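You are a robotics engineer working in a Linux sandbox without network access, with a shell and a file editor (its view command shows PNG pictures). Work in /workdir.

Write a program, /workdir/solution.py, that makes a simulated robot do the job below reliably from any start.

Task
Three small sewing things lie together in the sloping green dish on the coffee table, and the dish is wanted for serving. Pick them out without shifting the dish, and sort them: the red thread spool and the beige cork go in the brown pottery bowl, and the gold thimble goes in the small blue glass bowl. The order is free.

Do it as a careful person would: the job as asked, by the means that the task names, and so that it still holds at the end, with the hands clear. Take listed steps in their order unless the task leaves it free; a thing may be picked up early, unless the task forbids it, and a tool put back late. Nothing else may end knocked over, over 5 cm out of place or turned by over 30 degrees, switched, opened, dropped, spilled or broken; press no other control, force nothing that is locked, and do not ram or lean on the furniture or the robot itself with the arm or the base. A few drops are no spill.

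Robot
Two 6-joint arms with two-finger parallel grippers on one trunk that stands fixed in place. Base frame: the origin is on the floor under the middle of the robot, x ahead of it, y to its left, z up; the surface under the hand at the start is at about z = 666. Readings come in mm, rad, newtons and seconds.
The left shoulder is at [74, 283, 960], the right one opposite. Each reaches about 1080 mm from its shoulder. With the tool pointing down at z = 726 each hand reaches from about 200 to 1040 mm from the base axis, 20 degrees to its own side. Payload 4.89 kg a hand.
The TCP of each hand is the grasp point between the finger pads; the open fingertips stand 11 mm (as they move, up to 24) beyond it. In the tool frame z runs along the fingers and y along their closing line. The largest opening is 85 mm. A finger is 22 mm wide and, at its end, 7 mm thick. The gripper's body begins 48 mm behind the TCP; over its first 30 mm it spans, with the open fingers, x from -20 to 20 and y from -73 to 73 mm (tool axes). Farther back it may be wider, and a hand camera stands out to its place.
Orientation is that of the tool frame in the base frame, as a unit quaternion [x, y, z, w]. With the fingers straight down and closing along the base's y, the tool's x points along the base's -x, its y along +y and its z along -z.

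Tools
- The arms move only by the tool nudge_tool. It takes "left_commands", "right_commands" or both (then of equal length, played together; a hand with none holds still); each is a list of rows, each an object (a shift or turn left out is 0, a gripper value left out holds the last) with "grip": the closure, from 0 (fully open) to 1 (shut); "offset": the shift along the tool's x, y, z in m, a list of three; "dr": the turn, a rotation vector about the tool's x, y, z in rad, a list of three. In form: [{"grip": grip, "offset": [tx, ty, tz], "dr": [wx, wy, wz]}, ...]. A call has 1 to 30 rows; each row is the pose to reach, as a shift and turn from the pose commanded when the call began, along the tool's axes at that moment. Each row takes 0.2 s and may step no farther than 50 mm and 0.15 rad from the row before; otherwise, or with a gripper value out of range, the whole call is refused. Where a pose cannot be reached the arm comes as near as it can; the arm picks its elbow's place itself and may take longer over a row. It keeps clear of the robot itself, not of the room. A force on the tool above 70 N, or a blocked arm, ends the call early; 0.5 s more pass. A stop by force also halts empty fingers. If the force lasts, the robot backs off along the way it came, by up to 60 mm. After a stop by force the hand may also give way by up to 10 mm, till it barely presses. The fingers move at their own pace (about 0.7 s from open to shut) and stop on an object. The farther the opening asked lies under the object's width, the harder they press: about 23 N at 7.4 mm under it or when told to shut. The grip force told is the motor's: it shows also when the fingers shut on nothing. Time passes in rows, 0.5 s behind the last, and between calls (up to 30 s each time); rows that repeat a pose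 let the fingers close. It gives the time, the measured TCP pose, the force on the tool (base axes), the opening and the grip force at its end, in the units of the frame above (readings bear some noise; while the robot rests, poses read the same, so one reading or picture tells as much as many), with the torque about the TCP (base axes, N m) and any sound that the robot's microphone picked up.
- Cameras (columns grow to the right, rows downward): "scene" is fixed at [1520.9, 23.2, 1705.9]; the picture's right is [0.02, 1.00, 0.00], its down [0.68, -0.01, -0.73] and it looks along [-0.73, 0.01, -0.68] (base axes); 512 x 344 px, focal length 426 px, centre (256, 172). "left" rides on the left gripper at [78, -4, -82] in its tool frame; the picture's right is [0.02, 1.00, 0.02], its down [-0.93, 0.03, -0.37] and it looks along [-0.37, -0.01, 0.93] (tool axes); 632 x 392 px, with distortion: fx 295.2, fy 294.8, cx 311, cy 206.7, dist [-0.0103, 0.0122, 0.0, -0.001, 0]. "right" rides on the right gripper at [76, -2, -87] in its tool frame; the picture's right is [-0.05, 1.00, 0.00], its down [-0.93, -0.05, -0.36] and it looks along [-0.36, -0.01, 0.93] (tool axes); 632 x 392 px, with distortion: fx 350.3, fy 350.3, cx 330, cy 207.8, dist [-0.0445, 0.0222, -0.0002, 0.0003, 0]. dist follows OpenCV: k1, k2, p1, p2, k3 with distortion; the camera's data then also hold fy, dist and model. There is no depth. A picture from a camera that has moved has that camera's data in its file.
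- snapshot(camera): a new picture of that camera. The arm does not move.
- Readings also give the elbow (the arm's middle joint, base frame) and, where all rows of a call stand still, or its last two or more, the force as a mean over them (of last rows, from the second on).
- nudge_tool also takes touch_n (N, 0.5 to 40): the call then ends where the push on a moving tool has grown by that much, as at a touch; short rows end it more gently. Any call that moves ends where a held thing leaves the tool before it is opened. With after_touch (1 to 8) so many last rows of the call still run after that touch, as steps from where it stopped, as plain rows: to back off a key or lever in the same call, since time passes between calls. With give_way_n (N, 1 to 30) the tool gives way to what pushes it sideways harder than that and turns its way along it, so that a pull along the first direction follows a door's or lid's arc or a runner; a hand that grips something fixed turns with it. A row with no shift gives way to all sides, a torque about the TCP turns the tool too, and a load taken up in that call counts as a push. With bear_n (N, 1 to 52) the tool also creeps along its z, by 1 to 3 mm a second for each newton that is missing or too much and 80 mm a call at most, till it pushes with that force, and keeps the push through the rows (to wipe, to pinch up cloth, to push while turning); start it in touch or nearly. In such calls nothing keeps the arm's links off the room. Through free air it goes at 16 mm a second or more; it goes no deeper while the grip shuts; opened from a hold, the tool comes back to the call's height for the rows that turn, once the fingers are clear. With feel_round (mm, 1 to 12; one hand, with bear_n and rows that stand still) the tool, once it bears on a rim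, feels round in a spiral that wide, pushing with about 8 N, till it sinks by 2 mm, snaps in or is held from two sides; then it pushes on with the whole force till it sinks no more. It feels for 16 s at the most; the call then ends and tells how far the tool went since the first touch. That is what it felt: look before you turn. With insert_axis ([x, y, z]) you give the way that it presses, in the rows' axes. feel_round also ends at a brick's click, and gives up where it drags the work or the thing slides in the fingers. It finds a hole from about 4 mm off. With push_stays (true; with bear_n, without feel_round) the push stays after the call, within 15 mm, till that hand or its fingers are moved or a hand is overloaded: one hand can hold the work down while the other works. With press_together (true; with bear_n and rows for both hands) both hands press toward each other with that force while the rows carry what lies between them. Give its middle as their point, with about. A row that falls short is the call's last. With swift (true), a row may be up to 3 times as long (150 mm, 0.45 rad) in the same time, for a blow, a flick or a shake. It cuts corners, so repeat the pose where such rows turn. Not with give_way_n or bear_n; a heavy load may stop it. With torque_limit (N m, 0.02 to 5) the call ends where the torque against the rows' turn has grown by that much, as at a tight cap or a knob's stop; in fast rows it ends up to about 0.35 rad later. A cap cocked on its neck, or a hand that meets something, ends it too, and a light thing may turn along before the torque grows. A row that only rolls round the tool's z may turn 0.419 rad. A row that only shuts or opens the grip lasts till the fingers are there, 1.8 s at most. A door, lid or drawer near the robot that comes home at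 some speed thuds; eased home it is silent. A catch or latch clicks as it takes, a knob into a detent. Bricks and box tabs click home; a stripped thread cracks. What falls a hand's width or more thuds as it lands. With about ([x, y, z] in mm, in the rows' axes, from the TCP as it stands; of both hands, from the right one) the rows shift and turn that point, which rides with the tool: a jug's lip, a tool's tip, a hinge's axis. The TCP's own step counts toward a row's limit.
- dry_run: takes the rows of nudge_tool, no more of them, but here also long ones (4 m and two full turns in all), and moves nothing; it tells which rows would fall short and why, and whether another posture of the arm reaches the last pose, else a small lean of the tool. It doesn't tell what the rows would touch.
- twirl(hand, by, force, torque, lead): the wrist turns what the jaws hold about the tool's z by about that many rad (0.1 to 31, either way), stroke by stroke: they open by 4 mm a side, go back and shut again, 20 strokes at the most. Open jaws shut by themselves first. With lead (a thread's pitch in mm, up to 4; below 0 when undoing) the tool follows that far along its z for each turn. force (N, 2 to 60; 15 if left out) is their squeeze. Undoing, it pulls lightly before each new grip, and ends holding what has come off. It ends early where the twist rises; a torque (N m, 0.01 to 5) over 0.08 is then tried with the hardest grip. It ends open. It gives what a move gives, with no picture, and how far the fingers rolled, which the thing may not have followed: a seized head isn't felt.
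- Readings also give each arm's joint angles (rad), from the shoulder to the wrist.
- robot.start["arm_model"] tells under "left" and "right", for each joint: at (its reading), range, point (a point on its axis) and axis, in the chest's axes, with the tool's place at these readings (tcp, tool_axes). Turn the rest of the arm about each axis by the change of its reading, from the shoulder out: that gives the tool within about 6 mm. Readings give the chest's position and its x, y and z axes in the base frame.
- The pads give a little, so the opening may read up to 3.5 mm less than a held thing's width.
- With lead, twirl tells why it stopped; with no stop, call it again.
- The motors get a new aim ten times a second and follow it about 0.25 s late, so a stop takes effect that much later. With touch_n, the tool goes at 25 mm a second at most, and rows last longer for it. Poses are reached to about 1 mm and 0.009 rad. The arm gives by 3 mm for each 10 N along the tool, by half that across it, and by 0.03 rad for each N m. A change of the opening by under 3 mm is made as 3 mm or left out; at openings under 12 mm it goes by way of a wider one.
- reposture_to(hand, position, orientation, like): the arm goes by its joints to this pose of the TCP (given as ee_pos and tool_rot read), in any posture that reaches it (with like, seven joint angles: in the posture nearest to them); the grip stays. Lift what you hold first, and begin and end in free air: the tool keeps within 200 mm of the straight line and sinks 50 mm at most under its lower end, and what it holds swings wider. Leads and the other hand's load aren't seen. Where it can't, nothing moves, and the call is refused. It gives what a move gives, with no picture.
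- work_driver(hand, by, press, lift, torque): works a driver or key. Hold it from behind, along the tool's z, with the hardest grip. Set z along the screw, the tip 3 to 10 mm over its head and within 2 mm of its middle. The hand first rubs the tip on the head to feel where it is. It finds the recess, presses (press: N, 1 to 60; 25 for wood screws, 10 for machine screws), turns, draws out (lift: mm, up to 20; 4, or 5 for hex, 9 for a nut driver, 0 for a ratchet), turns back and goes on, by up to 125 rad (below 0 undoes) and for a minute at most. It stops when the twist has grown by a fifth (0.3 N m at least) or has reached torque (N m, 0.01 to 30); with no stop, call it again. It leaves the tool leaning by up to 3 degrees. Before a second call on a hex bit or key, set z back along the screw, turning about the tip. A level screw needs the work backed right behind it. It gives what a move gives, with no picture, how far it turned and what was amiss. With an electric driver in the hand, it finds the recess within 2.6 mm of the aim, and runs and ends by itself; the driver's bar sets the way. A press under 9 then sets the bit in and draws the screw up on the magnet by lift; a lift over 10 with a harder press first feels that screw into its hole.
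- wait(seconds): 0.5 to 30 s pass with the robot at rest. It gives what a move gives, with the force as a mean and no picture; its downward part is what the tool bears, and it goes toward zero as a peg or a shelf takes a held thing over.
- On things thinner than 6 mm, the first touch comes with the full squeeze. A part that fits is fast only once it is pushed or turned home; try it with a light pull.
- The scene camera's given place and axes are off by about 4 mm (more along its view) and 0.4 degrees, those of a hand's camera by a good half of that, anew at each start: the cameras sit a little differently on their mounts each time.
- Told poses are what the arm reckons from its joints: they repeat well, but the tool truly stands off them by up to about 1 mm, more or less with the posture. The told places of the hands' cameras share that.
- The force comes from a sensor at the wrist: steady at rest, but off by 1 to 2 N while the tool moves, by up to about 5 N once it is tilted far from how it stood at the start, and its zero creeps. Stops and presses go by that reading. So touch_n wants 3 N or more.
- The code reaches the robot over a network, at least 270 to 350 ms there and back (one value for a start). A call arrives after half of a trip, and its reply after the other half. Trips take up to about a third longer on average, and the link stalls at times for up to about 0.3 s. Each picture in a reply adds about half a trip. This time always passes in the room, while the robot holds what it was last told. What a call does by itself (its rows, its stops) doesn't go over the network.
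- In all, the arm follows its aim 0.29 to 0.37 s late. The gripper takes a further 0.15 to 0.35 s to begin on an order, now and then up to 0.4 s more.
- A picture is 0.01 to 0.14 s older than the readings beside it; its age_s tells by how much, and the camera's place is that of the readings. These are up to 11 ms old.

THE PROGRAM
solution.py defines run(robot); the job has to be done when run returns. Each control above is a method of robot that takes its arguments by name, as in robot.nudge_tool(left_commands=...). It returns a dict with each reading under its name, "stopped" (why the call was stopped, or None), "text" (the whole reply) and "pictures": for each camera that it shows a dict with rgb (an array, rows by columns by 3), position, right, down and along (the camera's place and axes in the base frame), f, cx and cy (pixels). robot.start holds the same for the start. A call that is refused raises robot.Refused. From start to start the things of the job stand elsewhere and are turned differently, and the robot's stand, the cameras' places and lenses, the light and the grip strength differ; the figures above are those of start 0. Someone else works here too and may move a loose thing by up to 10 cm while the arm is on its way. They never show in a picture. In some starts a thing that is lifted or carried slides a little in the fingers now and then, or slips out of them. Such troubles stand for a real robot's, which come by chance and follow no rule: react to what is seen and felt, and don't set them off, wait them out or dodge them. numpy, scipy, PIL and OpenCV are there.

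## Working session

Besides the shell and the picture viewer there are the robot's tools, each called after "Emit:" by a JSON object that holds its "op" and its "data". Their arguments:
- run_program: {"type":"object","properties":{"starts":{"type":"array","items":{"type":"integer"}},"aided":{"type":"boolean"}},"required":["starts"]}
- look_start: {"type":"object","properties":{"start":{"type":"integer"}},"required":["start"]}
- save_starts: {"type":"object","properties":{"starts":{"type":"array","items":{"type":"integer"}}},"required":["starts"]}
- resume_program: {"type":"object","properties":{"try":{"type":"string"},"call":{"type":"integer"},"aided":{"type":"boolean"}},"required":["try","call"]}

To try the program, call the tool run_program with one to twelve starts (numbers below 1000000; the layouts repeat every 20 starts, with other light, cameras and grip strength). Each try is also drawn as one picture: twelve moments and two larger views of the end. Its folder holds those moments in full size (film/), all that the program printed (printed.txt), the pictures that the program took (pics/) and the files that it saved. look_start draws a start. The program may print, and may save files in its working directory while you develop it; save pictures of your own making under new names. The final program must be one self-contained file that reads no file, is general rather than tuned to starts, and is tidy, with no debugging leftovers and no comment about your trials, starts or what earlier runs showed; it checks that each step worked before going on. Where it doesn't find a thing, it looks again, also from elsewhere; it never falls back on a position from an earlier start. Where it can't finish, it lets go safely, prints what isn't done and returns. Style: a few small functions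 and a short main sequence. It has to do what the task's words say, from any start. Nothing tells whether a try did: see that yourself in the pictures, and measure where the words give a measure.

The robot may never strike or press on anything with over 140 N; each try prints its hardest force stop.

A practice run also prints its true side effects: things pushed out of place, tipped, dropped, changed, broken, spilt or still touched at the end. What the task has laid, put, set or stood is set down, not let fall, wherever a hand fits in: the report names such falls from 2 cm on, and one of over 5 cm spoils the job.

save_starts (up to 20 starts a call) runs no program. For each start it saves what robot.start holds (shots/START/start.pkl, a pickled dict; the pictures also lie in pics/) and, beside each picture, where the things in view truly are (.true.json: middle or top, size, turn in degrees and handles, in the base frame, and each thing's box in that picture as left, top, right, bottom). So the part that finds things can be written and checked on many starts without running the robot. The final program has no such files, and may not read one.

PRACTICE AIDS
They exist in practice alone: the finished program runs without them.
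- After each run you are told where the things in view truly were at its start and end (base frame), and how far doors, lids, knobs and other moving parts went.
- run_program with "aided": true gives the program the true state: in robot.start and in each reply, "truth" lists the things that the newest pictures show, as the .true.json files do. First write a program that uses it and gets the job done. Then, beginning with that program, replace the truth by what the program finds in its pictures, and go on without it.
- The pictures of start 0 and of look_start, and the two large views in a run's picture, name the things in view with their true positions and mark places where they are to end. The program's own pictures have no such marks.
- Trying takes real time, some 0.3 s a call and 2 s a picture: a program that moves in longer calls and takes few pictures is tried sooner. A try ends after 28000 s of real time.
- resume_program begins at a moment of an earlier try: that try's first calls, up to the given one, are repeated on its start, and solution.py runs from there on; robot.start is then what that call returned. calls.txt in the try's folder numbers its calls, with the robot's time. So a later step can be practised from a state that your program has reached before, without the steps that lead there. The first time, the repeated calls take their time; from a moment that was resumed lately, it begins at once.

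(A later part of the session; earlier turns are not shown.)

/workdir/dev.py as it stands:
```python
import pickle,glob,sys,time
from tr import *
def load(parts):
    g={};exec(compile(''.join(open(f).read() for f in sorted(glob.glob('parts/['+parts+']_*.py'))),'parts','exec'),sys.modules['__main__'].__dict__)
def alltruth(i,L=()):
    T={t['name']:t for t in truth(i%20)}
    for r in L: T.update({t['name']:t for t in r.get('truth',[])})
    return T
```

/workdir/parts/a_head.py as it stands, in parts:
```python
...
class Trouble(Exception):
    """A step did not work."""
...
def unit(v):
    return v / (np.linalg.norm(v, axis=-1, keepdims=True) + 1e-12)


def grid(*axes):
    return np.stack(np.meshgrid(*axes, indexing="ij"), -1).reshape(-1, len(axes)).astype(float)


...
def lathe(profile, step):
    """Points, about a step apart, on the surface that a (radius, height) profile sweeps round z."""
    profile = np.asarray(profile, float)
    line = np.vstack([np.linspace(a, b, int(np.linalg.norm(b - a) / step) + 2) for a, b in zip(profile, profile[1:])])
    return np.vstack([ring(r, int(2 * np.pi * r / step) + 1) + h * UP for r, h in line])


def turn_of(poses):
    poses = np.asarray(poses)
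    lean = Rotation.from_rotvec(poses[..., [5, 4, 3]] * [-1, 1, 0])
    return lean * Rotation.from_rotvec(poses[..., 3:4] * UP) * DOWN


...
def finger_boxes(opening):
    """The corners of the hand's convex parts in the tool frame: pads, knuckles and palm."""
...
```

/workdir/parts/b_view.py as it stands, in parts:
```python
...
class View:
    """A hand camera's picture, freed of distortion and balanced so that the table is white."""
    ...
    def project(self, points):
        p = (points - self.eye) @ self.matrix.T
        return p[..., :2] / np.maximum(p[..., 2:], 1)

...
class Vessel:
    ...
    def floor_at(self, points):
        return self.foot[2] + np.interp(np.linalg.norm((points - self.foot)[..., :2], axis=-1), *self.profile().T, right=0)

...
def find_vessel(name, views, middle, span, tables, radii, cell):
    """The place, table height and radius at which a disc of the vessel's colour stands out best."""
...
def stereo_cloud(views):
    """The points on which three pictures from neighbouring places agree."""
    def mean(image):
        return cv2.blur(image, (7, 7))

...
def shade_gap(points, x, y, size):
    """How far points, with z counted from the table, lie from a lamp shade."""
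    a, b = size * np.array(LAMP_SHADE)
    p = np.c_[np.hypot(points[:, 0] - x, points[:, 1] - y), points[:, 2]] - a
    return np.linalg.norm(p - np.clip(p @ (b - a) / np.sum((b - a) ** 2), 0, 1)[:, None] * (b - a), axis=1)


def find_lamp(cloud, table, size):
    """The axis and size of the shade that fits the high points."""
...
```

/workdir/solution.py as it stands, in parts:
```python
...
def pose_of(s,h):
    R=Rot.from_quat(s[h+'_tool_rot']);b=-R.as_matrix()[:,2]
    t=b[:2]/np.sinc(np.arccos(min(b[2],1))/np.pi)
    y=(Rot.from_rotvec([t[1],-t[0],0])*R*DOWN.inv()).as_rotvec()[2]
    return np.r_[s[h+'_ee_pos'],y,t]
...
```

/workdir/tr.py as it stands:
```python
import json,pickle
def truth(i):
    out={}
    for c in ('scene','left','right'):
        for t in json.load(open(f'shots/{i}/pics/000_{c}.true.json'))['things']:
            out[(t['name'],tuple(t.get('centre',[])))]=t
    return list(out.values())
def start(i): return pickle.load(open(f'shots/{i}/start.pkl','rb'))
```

View /tmp/a.png

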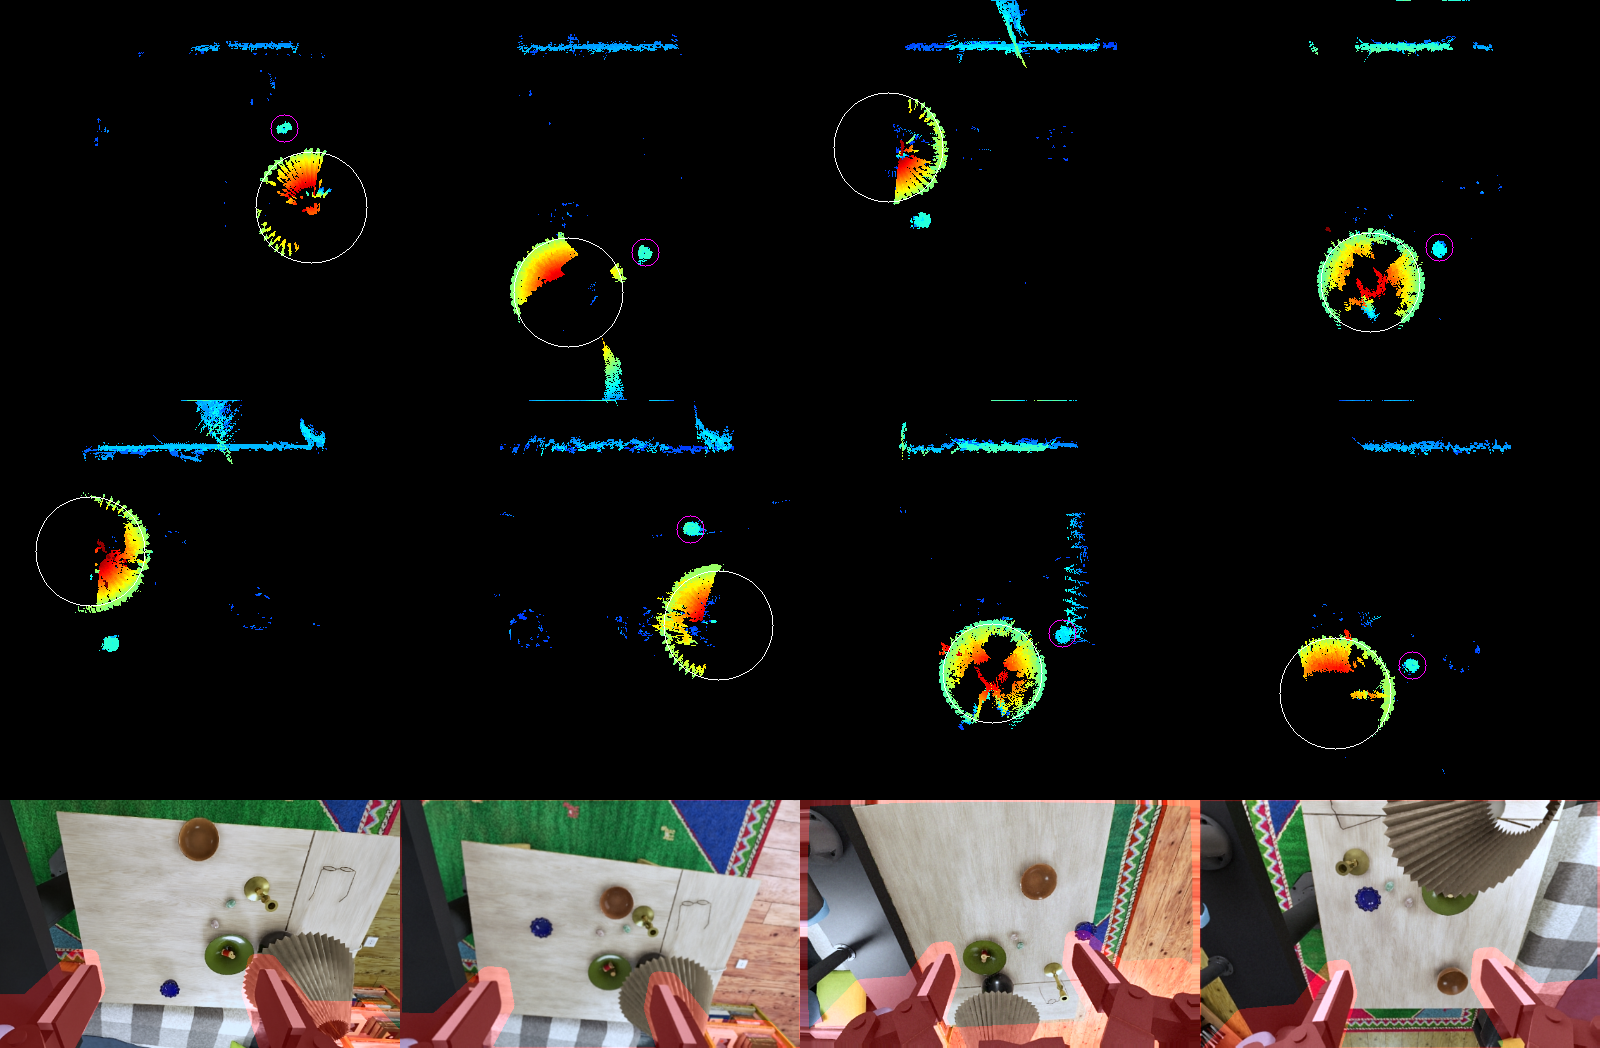

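```bash
cd /workdir; cat >> parts/b_view.py <<'E'
def find_posts(cloud, table, lamp):
    """Places and heights of the slim, tall things beside the lamp, such as a candlestick."""
    points = cloud[(cloud[:, 2] > table + 100) & (cloud[:, 2] < table + 260) & (cloud[:, 0] > 240)] - table * UP
    points = points[(shade_gap(points, *lamp) > 30) & (np.linalg.norm(points[:, :2] - lamp[:2], axis=1) > 0.6 * lamp[2])]
    posts = []
    while len(points):
        crowd = cKDTree(points[:, :2]).query_ball_point(points[:, :2], 18, return_length=True)
        if crowd.max() < 150:
            break
        apart = np.linalg.norm(points[:, :2] - points[crowd.argmax(), :2], axis=1)
        posts.append(np.r_[np.median(points[apart < 30, :2], axis=0), np.percentile(points[apart < 30, 2], 90), crowd.max()])
        points = points[apart > 50]
    return posts


E
cat > parts/d_arm.py <<'E'
# ---------------------------------------------------------------- the arms

# Balls (x, y, z, radius) that cover a hand, in the tool frame: wrist, camera, box, knuckles, fingers.
HAND = np.array([(0, 0, z, 44) for z in range(-270, -89, 20)]
                + [(80, 0, -92, 28), (50, 0, -108, 20), (-42, 0, -78, 28), (-42, 0, -100, 28)]
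                + [(0, side * y, z, r) for side in (1, -1)
                   for y, z, r in ((25, -65, 28), (50, -60, 28), (50, -35, 26), (46, -5, 18), (15, 8, 20))], float)


def arm_balls(hand, poses):
    """Balls that cover the arm at each pose (centres, radii), and whether the joints allow the pose."""
    side, turns = SIDE[hand], turn_of(poses).as_matrix()
    base, axis = np.array([60, 420 * side, 960]), turns[:, :, 2]
    wrist = poses[:, :3] - 242 * axis
    x, y, _ = (wrist - base).T
    heading = np.arctan2(y, x) + side * np.arcsin(134 / np.maximum(np.hypot(x, y), 134))
    out = np.c_[np.cos(heading), np.sin(heading), 0 * heading]
    inward = side * np.cross(out, UP)
    link = unit(side * np.cross(inward, axis))
    cuff = wrist - 100 * link - 134 * inward
    far, high = np.sum((cuff - base) * out, axis=1), cuff[:, 2] - base[2]
    span = np.hypot(far, high)
    rise = np.arctan2(high, far) + np.arccos(np.clip((425 ** 2 - 392 ** 2 + span ** 2) / (850 * span), -1, 1))
    elbow = base + 425 * (np.cos(rise)[:, None] * out + np.sin(rise)[:, None] * UP)
    twist = np.arctan2(-np.sum(turns[:, :, 1] * link, axis=1), -np.sum(turns[:, :, 0] * link, axis=1))
    allowed = (span < 811) & (far > 170) & (abs(twist) < 2.9) & (abs(poses[:, 3] - heading - twist) < 1.5)
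    links = [(base + 138 * inward, elbow + 138 * inward, 6, 65), (elbow, cuff + 7 * inward, 12, 50),
             (cuff - 15 * inward, cuff + 134 * inward, 5, 48), (wrist - 120 * link, wrist, 5, 46)]
    centres = [np.linspace(a, b, count, axis=1) for a, b, count, _ in links]
    centres.append(poses[:, None, :3] + HAND[:, :3] @ turns.transpose(0, 2, 1))
    radii = np.concatenate([[radius] * count for _, _, count, radius in links] + [HAND[:, 3]])
    return np.concatenate(centres, axis=1), radii, allowed


def steps(a, b, shift, turn):
    """The poses after a up to b, no farther apart than the given shift and turn."""
    count = int(max(np.linalg.norm((b - a)[:3]) / shift, np.linalg.norm((b - a)[3:]) / turn)) + 1
    return np.linspace(a, b, count + 1)[1:]


def backed(poses, distance):
    """The poses drawn back along the tool's axis."""
    result = np.array(poses, float)
    result[..., :3] -= turn_of(poses).apply(UP) * np.asarray(distance)[..., None]
    return result


def attitudes(yaw_step, pitches, rolls):
    """Poses at the origin, leaning by each pitch (about the closing line) and roll, in degrees."""
    yaw, pitch, roll = np.radians(grid(np.arange(-220, 221, yaw_step), pitches, rolls)).T
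    lean = (pitch + 1j * roll) * np.exp(1j * yaw)
    return np.c_[np.zeros((len(yaw), 3)), yaw, lean.real, lean.imag]


class Arms:
    """The robot's controls in terms of poses."""

    def __init__(self, robot):
        self.robot, self.reading = robot, robot.start

    def pose(self, hand):
        return pose_of(self.reading, hand)

    def opening(self, hand):
        return self.reading[hand + "_opening"]

    def rows(self, hand, path):
        here = self.pose(hand)
        inverse = turn_of(here).inv()
        return [{"offset": (inverse.apply(pose[:3] - here[:3]) / 1000).tolist(),
                 "dr": (inverse * turn_of(pose)).as_rotvec().tolist()} for pose in path]

    def move(self, hand, goals, shift=30, turn=0.12, **options):
        """Goes straight from goal to goal; gives the reason if it was stopped."""
        stations = [self.pose(hand)] + list(goals)
        path = np.vstack([steps(a, b, shift, turn) for a, b in zip(stations, stations[1:])])
        for part in np.array_split(path, (len(path) + 23) // 24):
            self.reading = self.robot.nudge_tool(**{hand + "_commands": self.rows(hand, part)}, **options)
            if self.reading["stopped"]:
                break
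        return self.reading["stopped"]

    def grip(self, hand, opening):
        self.reading = self.robot.nudge_tool(**{hand + "_commands": [{"grip": float(np.clip(1 - opening / OPEN, 0, 1))}] * 2})

    def look(self, hand):
        picture = self.robot.snapshot(camera=hand)["pictures"][hand]
        return View(picture, self.pose(hand), self.opening(hand))


E
cat > parts/e_scene.py <<'E'
# ---------------------------------------------------------------- the scene and the ways through it

class Scene:
    """What a survey has shown: the table, the vessels, and what the arms have to keep off."""

    def __init__(self, views):
        every = views["left"] + views["right"]
        radius = VESSELS["green dish"][0]
        dish = find_vessel("green dish", every, (650, 0), 560, np.arange(500, 780, 12), radius * np.array([0.92, 1, 1.08]), 5)
        dish = find_vessel("green dish", every, dish.foot, 170, dish.foot[2] + np.arange(-14, 15, 2),
                           dish.radius + np.arange(-6, 7, 1.5), 2)
        self.table, self.scale = dish.foot[2], dish.radius / radius
        self.vessels = {"green dish": dish}
        for name in ("brown bowl", "blue bowl"):
            self.vessels[name] = find_vessel(name, every, (650, 0), 560, [self.table], VESSELS[name][0] * np.arange(0.86, 1.15, 0.02), 2)
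        cloud = np.vstack([stereo_cloud(views[hand]) for hand in SIDE])
        self.lamp, support = find_lamp(cloud, self.table, 220 * self.scale)
        shapes = [(self.lamp, self.lamp[2] * np.array(LAMP_FOOT + LAMP_SHADE))]
        self.posts = find_posts(cloud, self.table, self.lamp)
        shapes += [(post, [(50, 15), (22, 40), (25, post[2])]) for post in self.posts]
        trunk = grid([100, 150], np.arange(-520, 521, 15), [770, 800])
        self.obstacles = cKDTree(np.vstack([trunk] + [lathe(shape, 8) + np.r_[at[:2], self.table] for at, shape in shapes]))

    def clearance(self, hand, poses):
        """The gap between the arm and the obstacles at each pose, up to 60; -99 if out of reach."""
        centres, radii, allowed = arm_balls(hand, poses)
        gaps = np.full(len(poses), -99.0)
        gaps[allowed] = np.minimum((self.obstacles.query(centres[allowed], distance_upper_bound=125)[0] - radii).min(1), 60)
        return gaps

    def raised(self, poses):
        """The poses drawn back to the height at which a held thing passes over the bowls."""
        lack = np.maximum(self.table + 135 - poses[..., 2], 0)
        return backed(poses, lack / np.cos(np.linalg.norm(poses[..., 4:], axis=-1)))

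    def access(self, hand, poses):
        """The least clearance on the way down to each pose."""
        return np.min([self.clearance(hand, stage) for stage in np.linspace(poses, self.raised(poses), 5)], axis=0)

    def route(self, hand, start, goal):
        """Stations from start to goal that keep off the obstacles."""
        def gap(stations):
            path = np.vstack([steps(a, b, 20, 0.15) for a, b in zip([start] + stations, stations)])
            return self.clearance(hand, path).min()

        wanted = min(self.access(hand, np.array([start, goal])).min() - 3, 30)
        if np.linalg.norm((goal - start)[:2]) < 90 and min(start[2], goal[2]) > self.table + 70 and gap([goal]) >= wanted:
            return [goal]
        first, last = self.raised(start), self.raised(goal)
        shifts = np.random.default_rng(0).normal(size=(400, 6)) * [100, 100, 100, 0.6, 0.15, 0.15] * np.linspace(0, 1.5, 400)[:, None]
        shifts[:, 2] = abs(shifts[:, 2])
        for shift in shifts:
            for middle in ([(first + last) / 2 + shift], [first + shift * [1, 1, 1, 0, 0, 0], last + shift * [1, 1, 1, 0, 0, 0]]):
                if gap([first, *middle, last, goal]) >= wanted:
                    return [first, *middle, last, goal]
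        raise Trouble("there is no free way for the " + hand + " arm")


def survey(arms):
    """Lifts both hands high over the table and takes three pictures with each."""
    views = {hand: [] for hand in SIDE}
    for hand, side in SIDE.items():
        high = arms.pose(hand)
        high[2] = SURVEY[0][2]
        way = [high]
        for x, y, z in SURVEY:
            if arms.move(hand, way + [np.array([x, side * y, z, -side * np.pi / 2, 0, 0])], shift=45):
                raise Trouble("the " + hand + " arm was stopped on its way up")
            views[hand].append(arms.look(hand))
            way = []
    return views


def viewpoints(scene, hand, target, distance):
    """Poses that have the target ahead of the fingers, the directions from it to the camera, and their clearance."""
    poses = attitudes(20, range(-45, 46, 15), range(-30, 31, 15))
    turns = turn_of(poses)
    poses[:, :3] = target - turns.apply([12, 0, distance])
    poses = backed(poses, 45 * abs(turns.apply([0, 1, 0])[:, 2]))
    return poses, unit(poses[:, :3] + turns.apply([77, 0, -85]) - target), scene.access(hand, poses)


E
cat > /tmp/z_main.py <<'E'
def run(robot):
    arms = Arms(robot)
    scene = Scene(survey(arms))
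    dish = scene.vessels["green dish"]
    print(np.round(scene.posts).tolist())
    target = dish.foot + 22 * UP
    opts = {h: viewpoints(scene, h, target, 75) for h in SIDE}
    print({h: int((o[2] > 25).sum()) for h, o in opts.items()})
    hand = max(SIDE, key=lambda h: (opts[h][2] > 25).sum())
    poses, dirs, gaps = opts[hand]
    away = np.angle(complex(*(dish.foot - scene.lamp)[:2]))
    for az, el in ((0, 0.6), (-1.7, 0.65), (0, 0), (1.7, 0.65)):
        want = np.array([np.cos(away + az) * np.sin(el), np.sin(away + az) * np.sin(el), np.cos(el)])
        cost = np.arccos(np.clip(dirs @ want, -1, 1)) + 0.05 * np.linalg.norm((poses - arms.pose(hand))[:, 3:], axis=1) + 0.2 * np.linalg.norm(poses[:, 4:], axis=1) + 9 * (gaps < 25)
        k = cost.argmin()
        r = scene.route(hand, arms.pose(hand), poses[k])
        st = arms.move(hand, r)
        print(st, len(r), int(gaps[k]), abs(arms.pose(hand) - poses[k]).max().round(1), end=';')
        arms.look(hand)
E
cat > rec.py <<'E'


class _Rec:
    def __init__(s, r):
        s._r = r; s.start = r.start; s.Refused = r.Refused; s.log = [('start', {}, r.start)]
    def __getattr__(s, n):
        def f(**k):
            o = getattr(s._r, n)(**k); s.log.append((n, k, o)); return o
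        return f
_run = run
_notes = []
def note(*a):
    np.set_printoptions(precision=2, suppress=True, linewidth=200)
    _notes.append('[%d] ' % (len(_R.log) - 1) + ' '.join(str(x) for x in a))
def run(robot):
    import pickle
    global _R
    _R = _Rec(robot)
    try: _run(_R)
    finally:
        pickle.dump(_R.log, open('log.pkl', 'wb')); open('notes.txt', 'w').write('\n'.join(_notes) + '\n')
E
cat parts/[abde]_*.py /tmp/z_main.py rec.py > solution.py
cat > t3.py <<'E'
from dev import *
load('abde')
np.set_printoptions(precision=2,suppress=True)
L=pickle.load(open('runs/003_start17/log.pkl','rb'))
for r in L[:3]:
  for h in SIDE:
    p=pose_of(r,h);c,rad,ok=arm_balls(h,p[None]);print(p,c[0,6],r[h+'_elbow'],ok)
E
python3 t3.py
```

```text
[ 548.6  115.1 1007.9   -0.     0.     0. ] [ 144.23  391.8  1375.61] [142.1, 385.1, 1376.0] [ True]
[ 403.7 -249.3  999.2   -0.    -0.    -0. ] [ -50.16 -431.38 1370.32] [-50.8, -424.0, 1370.0] [ True]
[ 547.9  115.4 1290.1   -0.    -0.     0. ] [ 155.41  388.04 1372.92] [153.0, 380.8, 1373.1] [ True]
[ 403.6 -248.5 1290.4   -0.    -0.    -0. ] [ -38.61 -430.42 1373.27] [-38.8, -424.1, 1373.0] [ True]
[ 620.    290.4  1289.9    -1.57    0.      0.  ] [ 160.65  420.79 1372.91] [161.2, 414.0, 1373.0] [ True]
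[ 620.2  -289.9  1289.6     1.57    0.      0.  ] [ 161.58 -420.52 1372.68] [160.9, -414.0, 1372.9] [ True]
```

Emit:
{"op": "run_program", "data": {"starts": [0,4,6,18], "aided": true}}

```text
start 0: the program ran to its end; ended at 51 s after 22 calls; force stops 0; side effects: none; picture: runs/004_start0/film.png
truly, at the start (base frame, mm): thread spool middle [747.0, 155.0, 697.0], turned 174.0 degrees; porridge bowl middle [282.0, 216.0, 699.0], turned 104.0 degrees; cork middle [753.0, 190.0, 690.0], turned 176.0 degrees; thimble middle [729.0, 181.0, 683.0], turned 58.0 degrees; tea light bowl middle [904.0, -164.0, 695.0], turned -62.0 degrees; candlestick middle [448.0, 296.0, 762.0], turned 172.0 degrees; pebble middle [487.0, 201.0, 680.0], turned -92.0 degrees; table lamp middle [719.0, 394.0, 893.0], turned 176.0 degrees; pebble middle [594.0, 104.0, 680.0], turned -137.0 degrees; reading glasses middle [441.0, 538.0, 685.0], turned -86.0 degrees; table lamp switch middle [763.0, 298.0, 737.0], turned to -0.0 degrees (shut 0.0, open 20.0); glazed dish middle [748.0, 173.0, 690.0], turned 176.0 degrees
truly, at the end (base frame, mm): thread spool middle [747.0, 155.0, 697.0], turned 174.0 degrees; porridge bowl middle [282.0, 216.0, 699.0], turned 104.0 degrees; cork middle [753.0, 190.0, 690.0], turned 176.0 degrees; thimble middle [729.0, 181.0, 683.0], turned 58.0 degrees; tea light bowl middle [904.0, -164.0, 695.0], turned -62.0 degrees; glazed dish middle [748.0, 173.0, 690.0], turned 176.0 degrees; table lamp switch middle [763.0, 298.0, 737.0], turned to -0.0 degrees (shut 0.0, open 20.0); pebble middle [594.0, 104.0, 680.0], turned -137.0 degrees; table lamp middle [719.0, 394.0, 893.0], turned 176.0 degrees; pebble middle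 [487.0, 201.0, 680.0], turned -92.0 degrees; candlestick middle [448.0, 296.0, 762.0], turned 172.0 degrees
truly, parts that move: table lamp switch turns from 0 (shut) to 20 (open) degrees: -0 at the start, -0 to -0 on the way, -0 at the end
[[446.0, 292.0, 196.0, 617.0]]
{'left': 43, 'right': 126}
None 4 42 0.2;None 1 45 0.2;None 1 29 0.6;None 4 49 0.6;

start 4: the program ran to its end; ended at 45 s after 20 calls; force stops 0; side effects: none; picture: runs/004_start4/film.png
truly, at the start (base frame, mm): thread spool middle [788.0, -247.0, 698.0], turned 85.0 degrees; porridge bowl middle [906.0, 203.0, 700.0], turned 67.0 degrees; cork middle [821.0, -256.0, 691.0], turned 153.0 degrees; thimble middle [812.0, -235.0, 691.0], turned 120.0 degrees; tea light bowl middle [390.0, -344.0, 696.0], turned 93.0 degrees; pebble middle [836.0, 18.0, 681.0], turned 144.0 degrees; pebble middle [767.0, -83.0, 681.0], turned 54.0 degrees; candlestick middle [929.0, 42.0, 763.0], turned 49.0 degrees
truly, at the end (base frame, mm): thread spool middle [787.0, -263.0, 698.0], turned 85.0 degrees; porridge bowl middle [906.0, 203.0, 700.0], turned 67.0 degrees; cork middle [819.0, -278.0, 691.0], turned 150.0 degrees; thimble middle [811.0, -248.0, 685.0], turned 160.0 degrees; tea light bowl middle [390.0, -344.0, 696.0], turned 93.0 degrees; glazed dish middle [803.0, -269.0, 692.0], turned 81.0 degrees; pebble middle [767.0, -83.0, 681.0], turned 54.0 degrees; table lamp middle [1026.0, -226.0, 894.0], turned 85.0 degrees; pebble middle [836.0, 18.0, 681.0], turned 144.0 degrees; candlestick middle [929.0, 42.0, 763.0], turned 49.0 degrees
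truly, parts that move: table lamp switch turns from 0 (shut) to 20 (open) degrees: -0 at the start, -0 to -0 on the way, -0 at the end
[[926.0, 46.0, 204.0, 572.0]]
{'left': 107, 'right': 195}
None 4 40 0.8;None 4 44 1.2;None 4 26 0.6;None 1 49 0.5;

start 6: the program ran to its end; ended at 46 s after 20 calls; force stops 0; side effects: none; picture: runs/004_start6/film.png
truly, at the start (base frame, mm): thread spool middle [716.0, -138.0, 633.0], turned 88.0 degrees; porridge bowl middle [517.0, -214.0, 631.0], turned 44.0 degrees; cork middle [743.0, -143.0, 623.0], turned 43.0 degrees; thimble middle [737.0, -119.0, 617.0], turned 154.0 degrees; tea light bowl middle [555.0, 211.0, 628.0], turned -13.0 degrees; candlestick middle [801.0, 200.0, 694.0], turned 104.0 degrees; pebble middle [682.0, 4.0, 614.0], turned 96.0 degrees; pebble middle [773.0, 85.0, 614.0], turned 129.0 degrees; glazed dish middle [727.0, -134.0, 624.0], turned 88.0 degrees; table lamp switch middle [839.0, -144.0, 666.0], turned to -0.0 degrees (shut 0.0, open 20.0); table lamp middle [924.0, -102.0, 806.0], turned 88.0 degrees
truly, at the end (base frame, mm): thread spool middle [715.0, -142.0, 633.0], turned 87.0 degrees; porridge bowl middle [517.0, -214.0, 631.0], turned 44.0 degrees; cork middle [743.0, -147.0, 623.0], turned 43.0 degrees; thimble middle [738.0, -123.0, 617.0], turned 155.0 degrees; tea light bowl middle [555.0, 211.0, 628.0], turned -13.0 degrees; glazed dish middle [727.0, -138.0, 624.0], turned 88.0 degrees; table lamp switch middle [839.0, -144.0, 666.0], turned to -0.0 degrees (shut 0.0, open 20.0); pebble middle [682.0, 4.0, 614.0], turned 96.0 degrees; table lamp middle [924.0, -102.0, 806.0], turned 88.0 degrees; pebble middle [773.0, 85.0, 614.0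], turned 129.0 degrees; candlestick middle [801.0, 200.0, 694.0], turned 104.0 degrees
truly, parts that move: table lamp switch turns from 0 (shut) to 20 (open) degrees: -0 at the start, -0 to -0 on the way, -0 at the end
[[805.0, 199.0, 185.0, 496.0]]
{'left': 128, 'right': 158}
None 4 26 3.8;None 4 26 0.3;None 4 52 0.6;None 1 36 0.8;

start 18: the program ran to its end; ended at 50 s after 22 calls; force stops 0; side effects: none; picture: runs/004_start18/film.png
truly, at the start (base frame, mm): thread spool middle [512.0, -101.0, 685.0], turned 1.0 degrees; porridge bowl middle [633.0, 127.0, 687.0], turned -37.0 degrees; cork middle [507.0, -136.0, 677.0], turned -79.0 degrees; thimble middle [527.0, -122.0, 677.0], turned 49.0 degrees; tea light bowl middle [952.0, 51.0, 684.0], turned -31.0 degrees; table lamp switch middle [507.0, -243.0, 725.0], turned to -0.0 degrees (shut 0.0, open 20.0); table lamp middle [558.0, -335.0, 880.0], turned 1.0 degrees; glazed dish middle [513.0, -119.0, 678.0], turned 1.0 degrees
truly, at the end (base frame, mm): thread spool middle [492.0, -103.0, 685.0], turned 0.0 degrees; porridge bowl middle [633.0, 127.0, 687.0], turned -37.0 degrees; cork middle [487.0, -138.0, 677.0], turned -80.0 degrees; thimble middle [508.0, -124.0, 672.0], turned 78.0 degrees; tea light bowl middle [952.0, 51.0, 684.0], turned -31.0 degrees; glazed dish middle [492.0, -121.0, 678.0], turned 0.0 degrees; table lamp switch middle [507.0, -243.0, 725.0], turned to -0.0 degrees (shut 0.0, open 20.0); pebble middle [695.0, -64.0, 668.0], turned 68.0 degrees; table lamp middle [558.0, -335.0, 880.0], turned 1.0 degrees; pebble middle [735.0, -113.0, 668.0], turned 74.0 degrees; candlestick middle [868.0, -247.0, 751.0], turned -20.0 degrees
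truly, parts that move: table lamp switch turns from 0 (shut) to 20 (open) degrees: -0 at the start, -0 to -0 on the way, -0 at the end
[[864.0, -247.0, 198.0, 651.0]]
{'left': 170, 'right': 82}
None 4 42 0.5;None 4 50 0.9;None 1 27 1.5;None 1 45 0.6;
```

```bash
cd /workdir; cat > t4.py <<'E'
from dev import *
load('abde')
np.set_printoptions(precision=2,suppress=True)
rows=[]
for i in (0,4,6,18):
    L=pickle.load(open(f'runs/004_start{i}/log.pkl','rb'));T=alltruth(i,[l[2] for l in L]);D=T['glazed dish']
    dish=Vessel('green dish',np.r_[D['centre'][:2],D['foot_top_z'][0]],D['size'][0]/2*.98,1)
    s=L[0][2];row=[]
    for n,k,o in L[1:]:
        if n=='nudge_tool':
            h=list(k)[0].split('_')[0];p=pose_of(s,h);R=turn_of(p);g=[]
            for r in k[h+'_commands']:
                X=p[:3]+R.apply(np.array(r['offset'])*1000)+(R*Rotation.from_rotvec(r['dr'])).apply(np.vstack(finger_boxes(85)+[grid([65,100],[-15,15],[-70,-110])]))
                d=X[:,2]-dish.floor_at(X);g.append((round(d.min()),int(d.argmin())))
            s=o
            if min(g)[0]<80: print(i,h,min(g),pose_of(o,h)-np.r_[dish.foot,0,0,0])
        elif pose_of(s,h)[2]<1000: row.append(cv2.resize(o['pictures'][h]['rgb'],None,fx=.7,fy=.7,interpolation=cv2.INTER_AREA));print('    dish',[t['centre'] for t in o['truth'] if t['name']=='glazed dish'])
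    rows.append(np.hstack(row))
cv2.imwrite('/tmp/a.png',np.vstack(rows)[...,::-1])
E
python3 t4.py
```

```text
0 right (34, 1) [-25.7  -41.9  104.3    2.79  -0.18  -0.49]
    dish [[748.0, 173.0, 690.0]]
0 right (34, 3) [-23.3  -43.4  104.7    1.05  -0.25  -0.44]
0 right (34, 9) [-20.   -44.9  104.2   -0.7   -0.34  -0.4 ]
    dish [[748.0, 173.0, 690.0]]
0 right (33, 9) [ 26.5  -41.6   79.    -1.05   0.26  -0.45]
    dish [[748.0, 173.0, 690.0]]
0 right (33, 1) [ 23.5  -45.2  104.5   -2.44   0.34  -0.4 ]
    dish [[748.0, 173.0, 690.0]]
4 right (21, 1) [-33.4   53.6  100.     1.05  -0.46   0.26]
    dish [[806.0, -248.0, 692.0]]
4 right (-2, 10) [-28.6   98.    62.8    2.44  -0.27   0.91]
    dish [[803.0, -265.0, 696.0]]
4 right (22, 9) [-34.3   49.4   73.4    2.44  -0.4    0.34]
    dish [[803.0, -269.0, 692.0]]
4 right (33, 9) [-38.   -10.3   99.1    2.45  -0.33  -0.4 ]
    dish [[803.0, -269.0, 692.0]]
6 right (27, 1) [-31.7   37.   100.6    1.05  -0.45   0.27]
    dish [[727.0, -134.0, 624.0]]
6 right (5, 10) [-26.6   84.1   63.9    2.44  -0.27   0.91]
    dish [[727.0, -138.0, 624.0]]
6 right (21, 1) [-41.8   41.1   81.2    2.1   -0.49   0.33]
    dish [[727.0, -138.0, 624.0]]
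6 right (24, 1) [-36.7  -24.   100.7    2.44  -0.34  -0.4 ]
    dish [[727.0, -138.0, 624.0]]
18 left (41, 11) [-17.4   32.7  104.9   -2.44  -0.34   0.4 ]
    dish [[513.0, -119.0, 678.0]]
18 left (51, 11) [ 80.4   66.5  133.1   -0.59   0.29   0.41]
18 left (31, 9) [95.1  46.   68.7   1.05  0.84  0.42]
    dish [[502.0, -120.0, 681.0]]
18 left (4, 9) [46.3  44.4  77.5   1.04  0.26  0.45]
    dish [[492.0, -121.0, 678.0]]
18 left (35, 9) [-13.2   37.8  105.     1.05  -0.45   0.26]
    dish [[492.0, -121.0, 678.0]]
```

View /tmp/a.png

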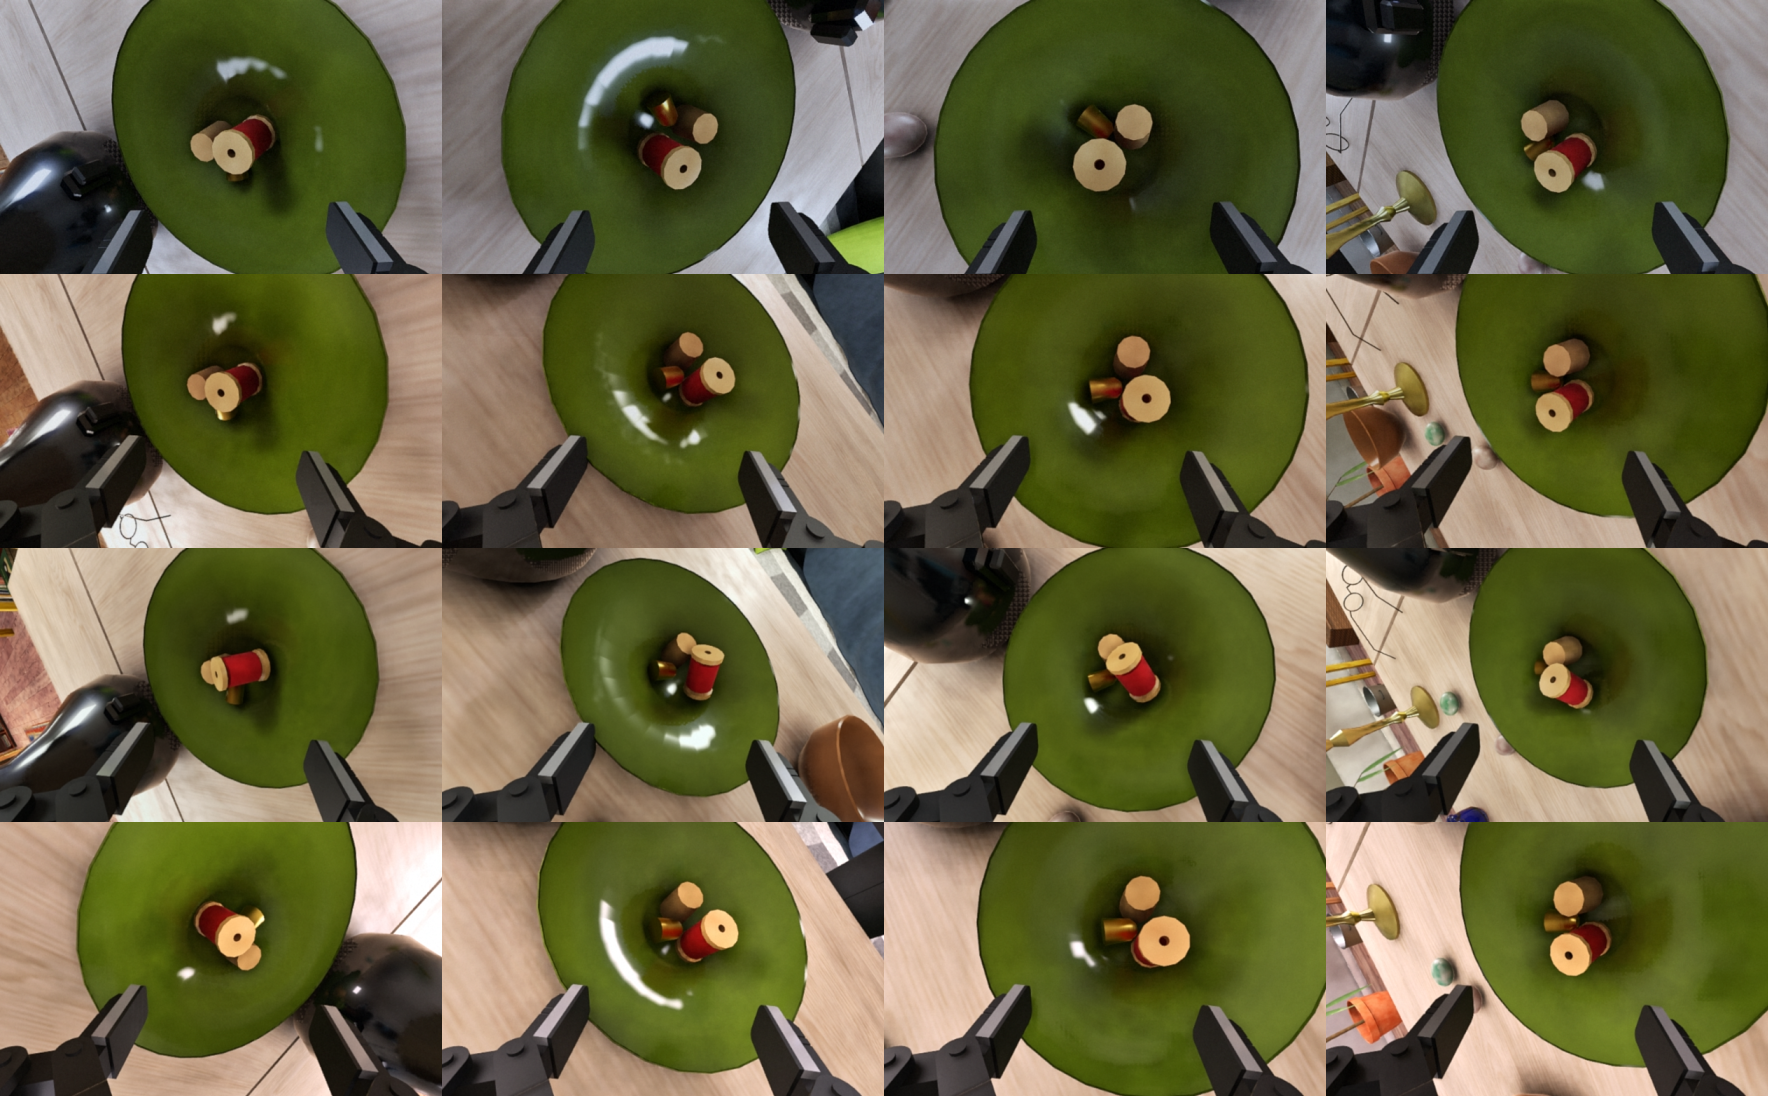

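```bash
cd /workdir; python3 - <<'E'
s=open('parts/e_scene.py').read()
s=s.replace('''    poses = attitudes(20, range(-45, 46, 15), range(-30, 31, 15))
''','''    poses = attitudes(20, range(-36, 37, 12), range(-24, 25, 12))
''').replace('''    poses = backed(poses, 45 * abs(turns.apply([0, 1, 0])[:, 2]))
''','''    lowest = poses[:, 2] + (turns.as_matrix()[:, 2] @ np.vstack(finger_boxes(OPEN)).T).min(1)
    poses = backed(poses, np.maximum(scene.table + 80 - lowest, 0) / -turns.apply(UP)[:, 2])
''').replace("min(start[2], goal[2]) > self.table + 70 and gap([goal]) >= wanted:\n            return [goal]","False:\n            return [goal]")
open('parts/e_scene.py','w').write(s)
s=open('/tmp/z_main.py').read()
s=s.replace("print(","note(").replace(", end=';'","")
open('/tmp/z_main.py','w').write(s)
E
cat parts/[abde]_*.py /tmp/z_main.py rec.py > solution.py
cat >> dev.py <<'E'
def views_of(path):
    import __main__ as M
    L=pickle.load(open(path+'/log.pkl','rb'));s=L[0][2];V=[]
    for j,(n,k,o) in enumerate(L):
        if 'time_s' in o: s=o
        if n=='snapshot' and k['camera']!='scene':
            h=k['camera'];v=M.View(o['pictures'][h],M.pose_of(s,h),s[h+'_opening']);v.call=j;v.hand=h;v.pose=M.pose_of(s,h);v.raw=o['pictures'][h]['rgb'];v.truth={t['name']:t for t in o.get('truth',[])};V.append(v)
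    return L,V
E
cat > t5.py <<'E'
from dev import *
load('abde')
rows=[]
for i,ks in ((0,(1,2,3)),(4,(2,)),(6,(1,)),(18,(2,))):
    L,V=views_of(f'runs/004_start{i}')
    for k in ks:
        v=V[6+k];c=v.project(np.mean([v.truth[n]['centre'] for n in('cork','thimble','thread spool')],0)).astype(int)
        sl=np.s_[c[1]-73:c[1]+73,c[0]-73:c[0]+73]
        cm=lambda a,lo,hi:cv2.applyColorMap(np.clip((a[sl]-lo)/(hi-lo)*255,0,255).astype(np.uint8),cv2.COLORMAP_TURBO)
        rows.append(np.vstack([(v.rgb[sl]**.7*220).clip(0,255).astype(np.uint8)[...,::-1],cm(v.redness,-.4,.8),cm(v.yellowness,0,1.5)]))
cv2.imwrite('/tmp/a.png',cv2.resize(np.hstack(rows),None,fx=2,fy=2,interpolation=cv2.INTER_CUBIC))
E
python3 t5.py
```

```text
(no output)
```

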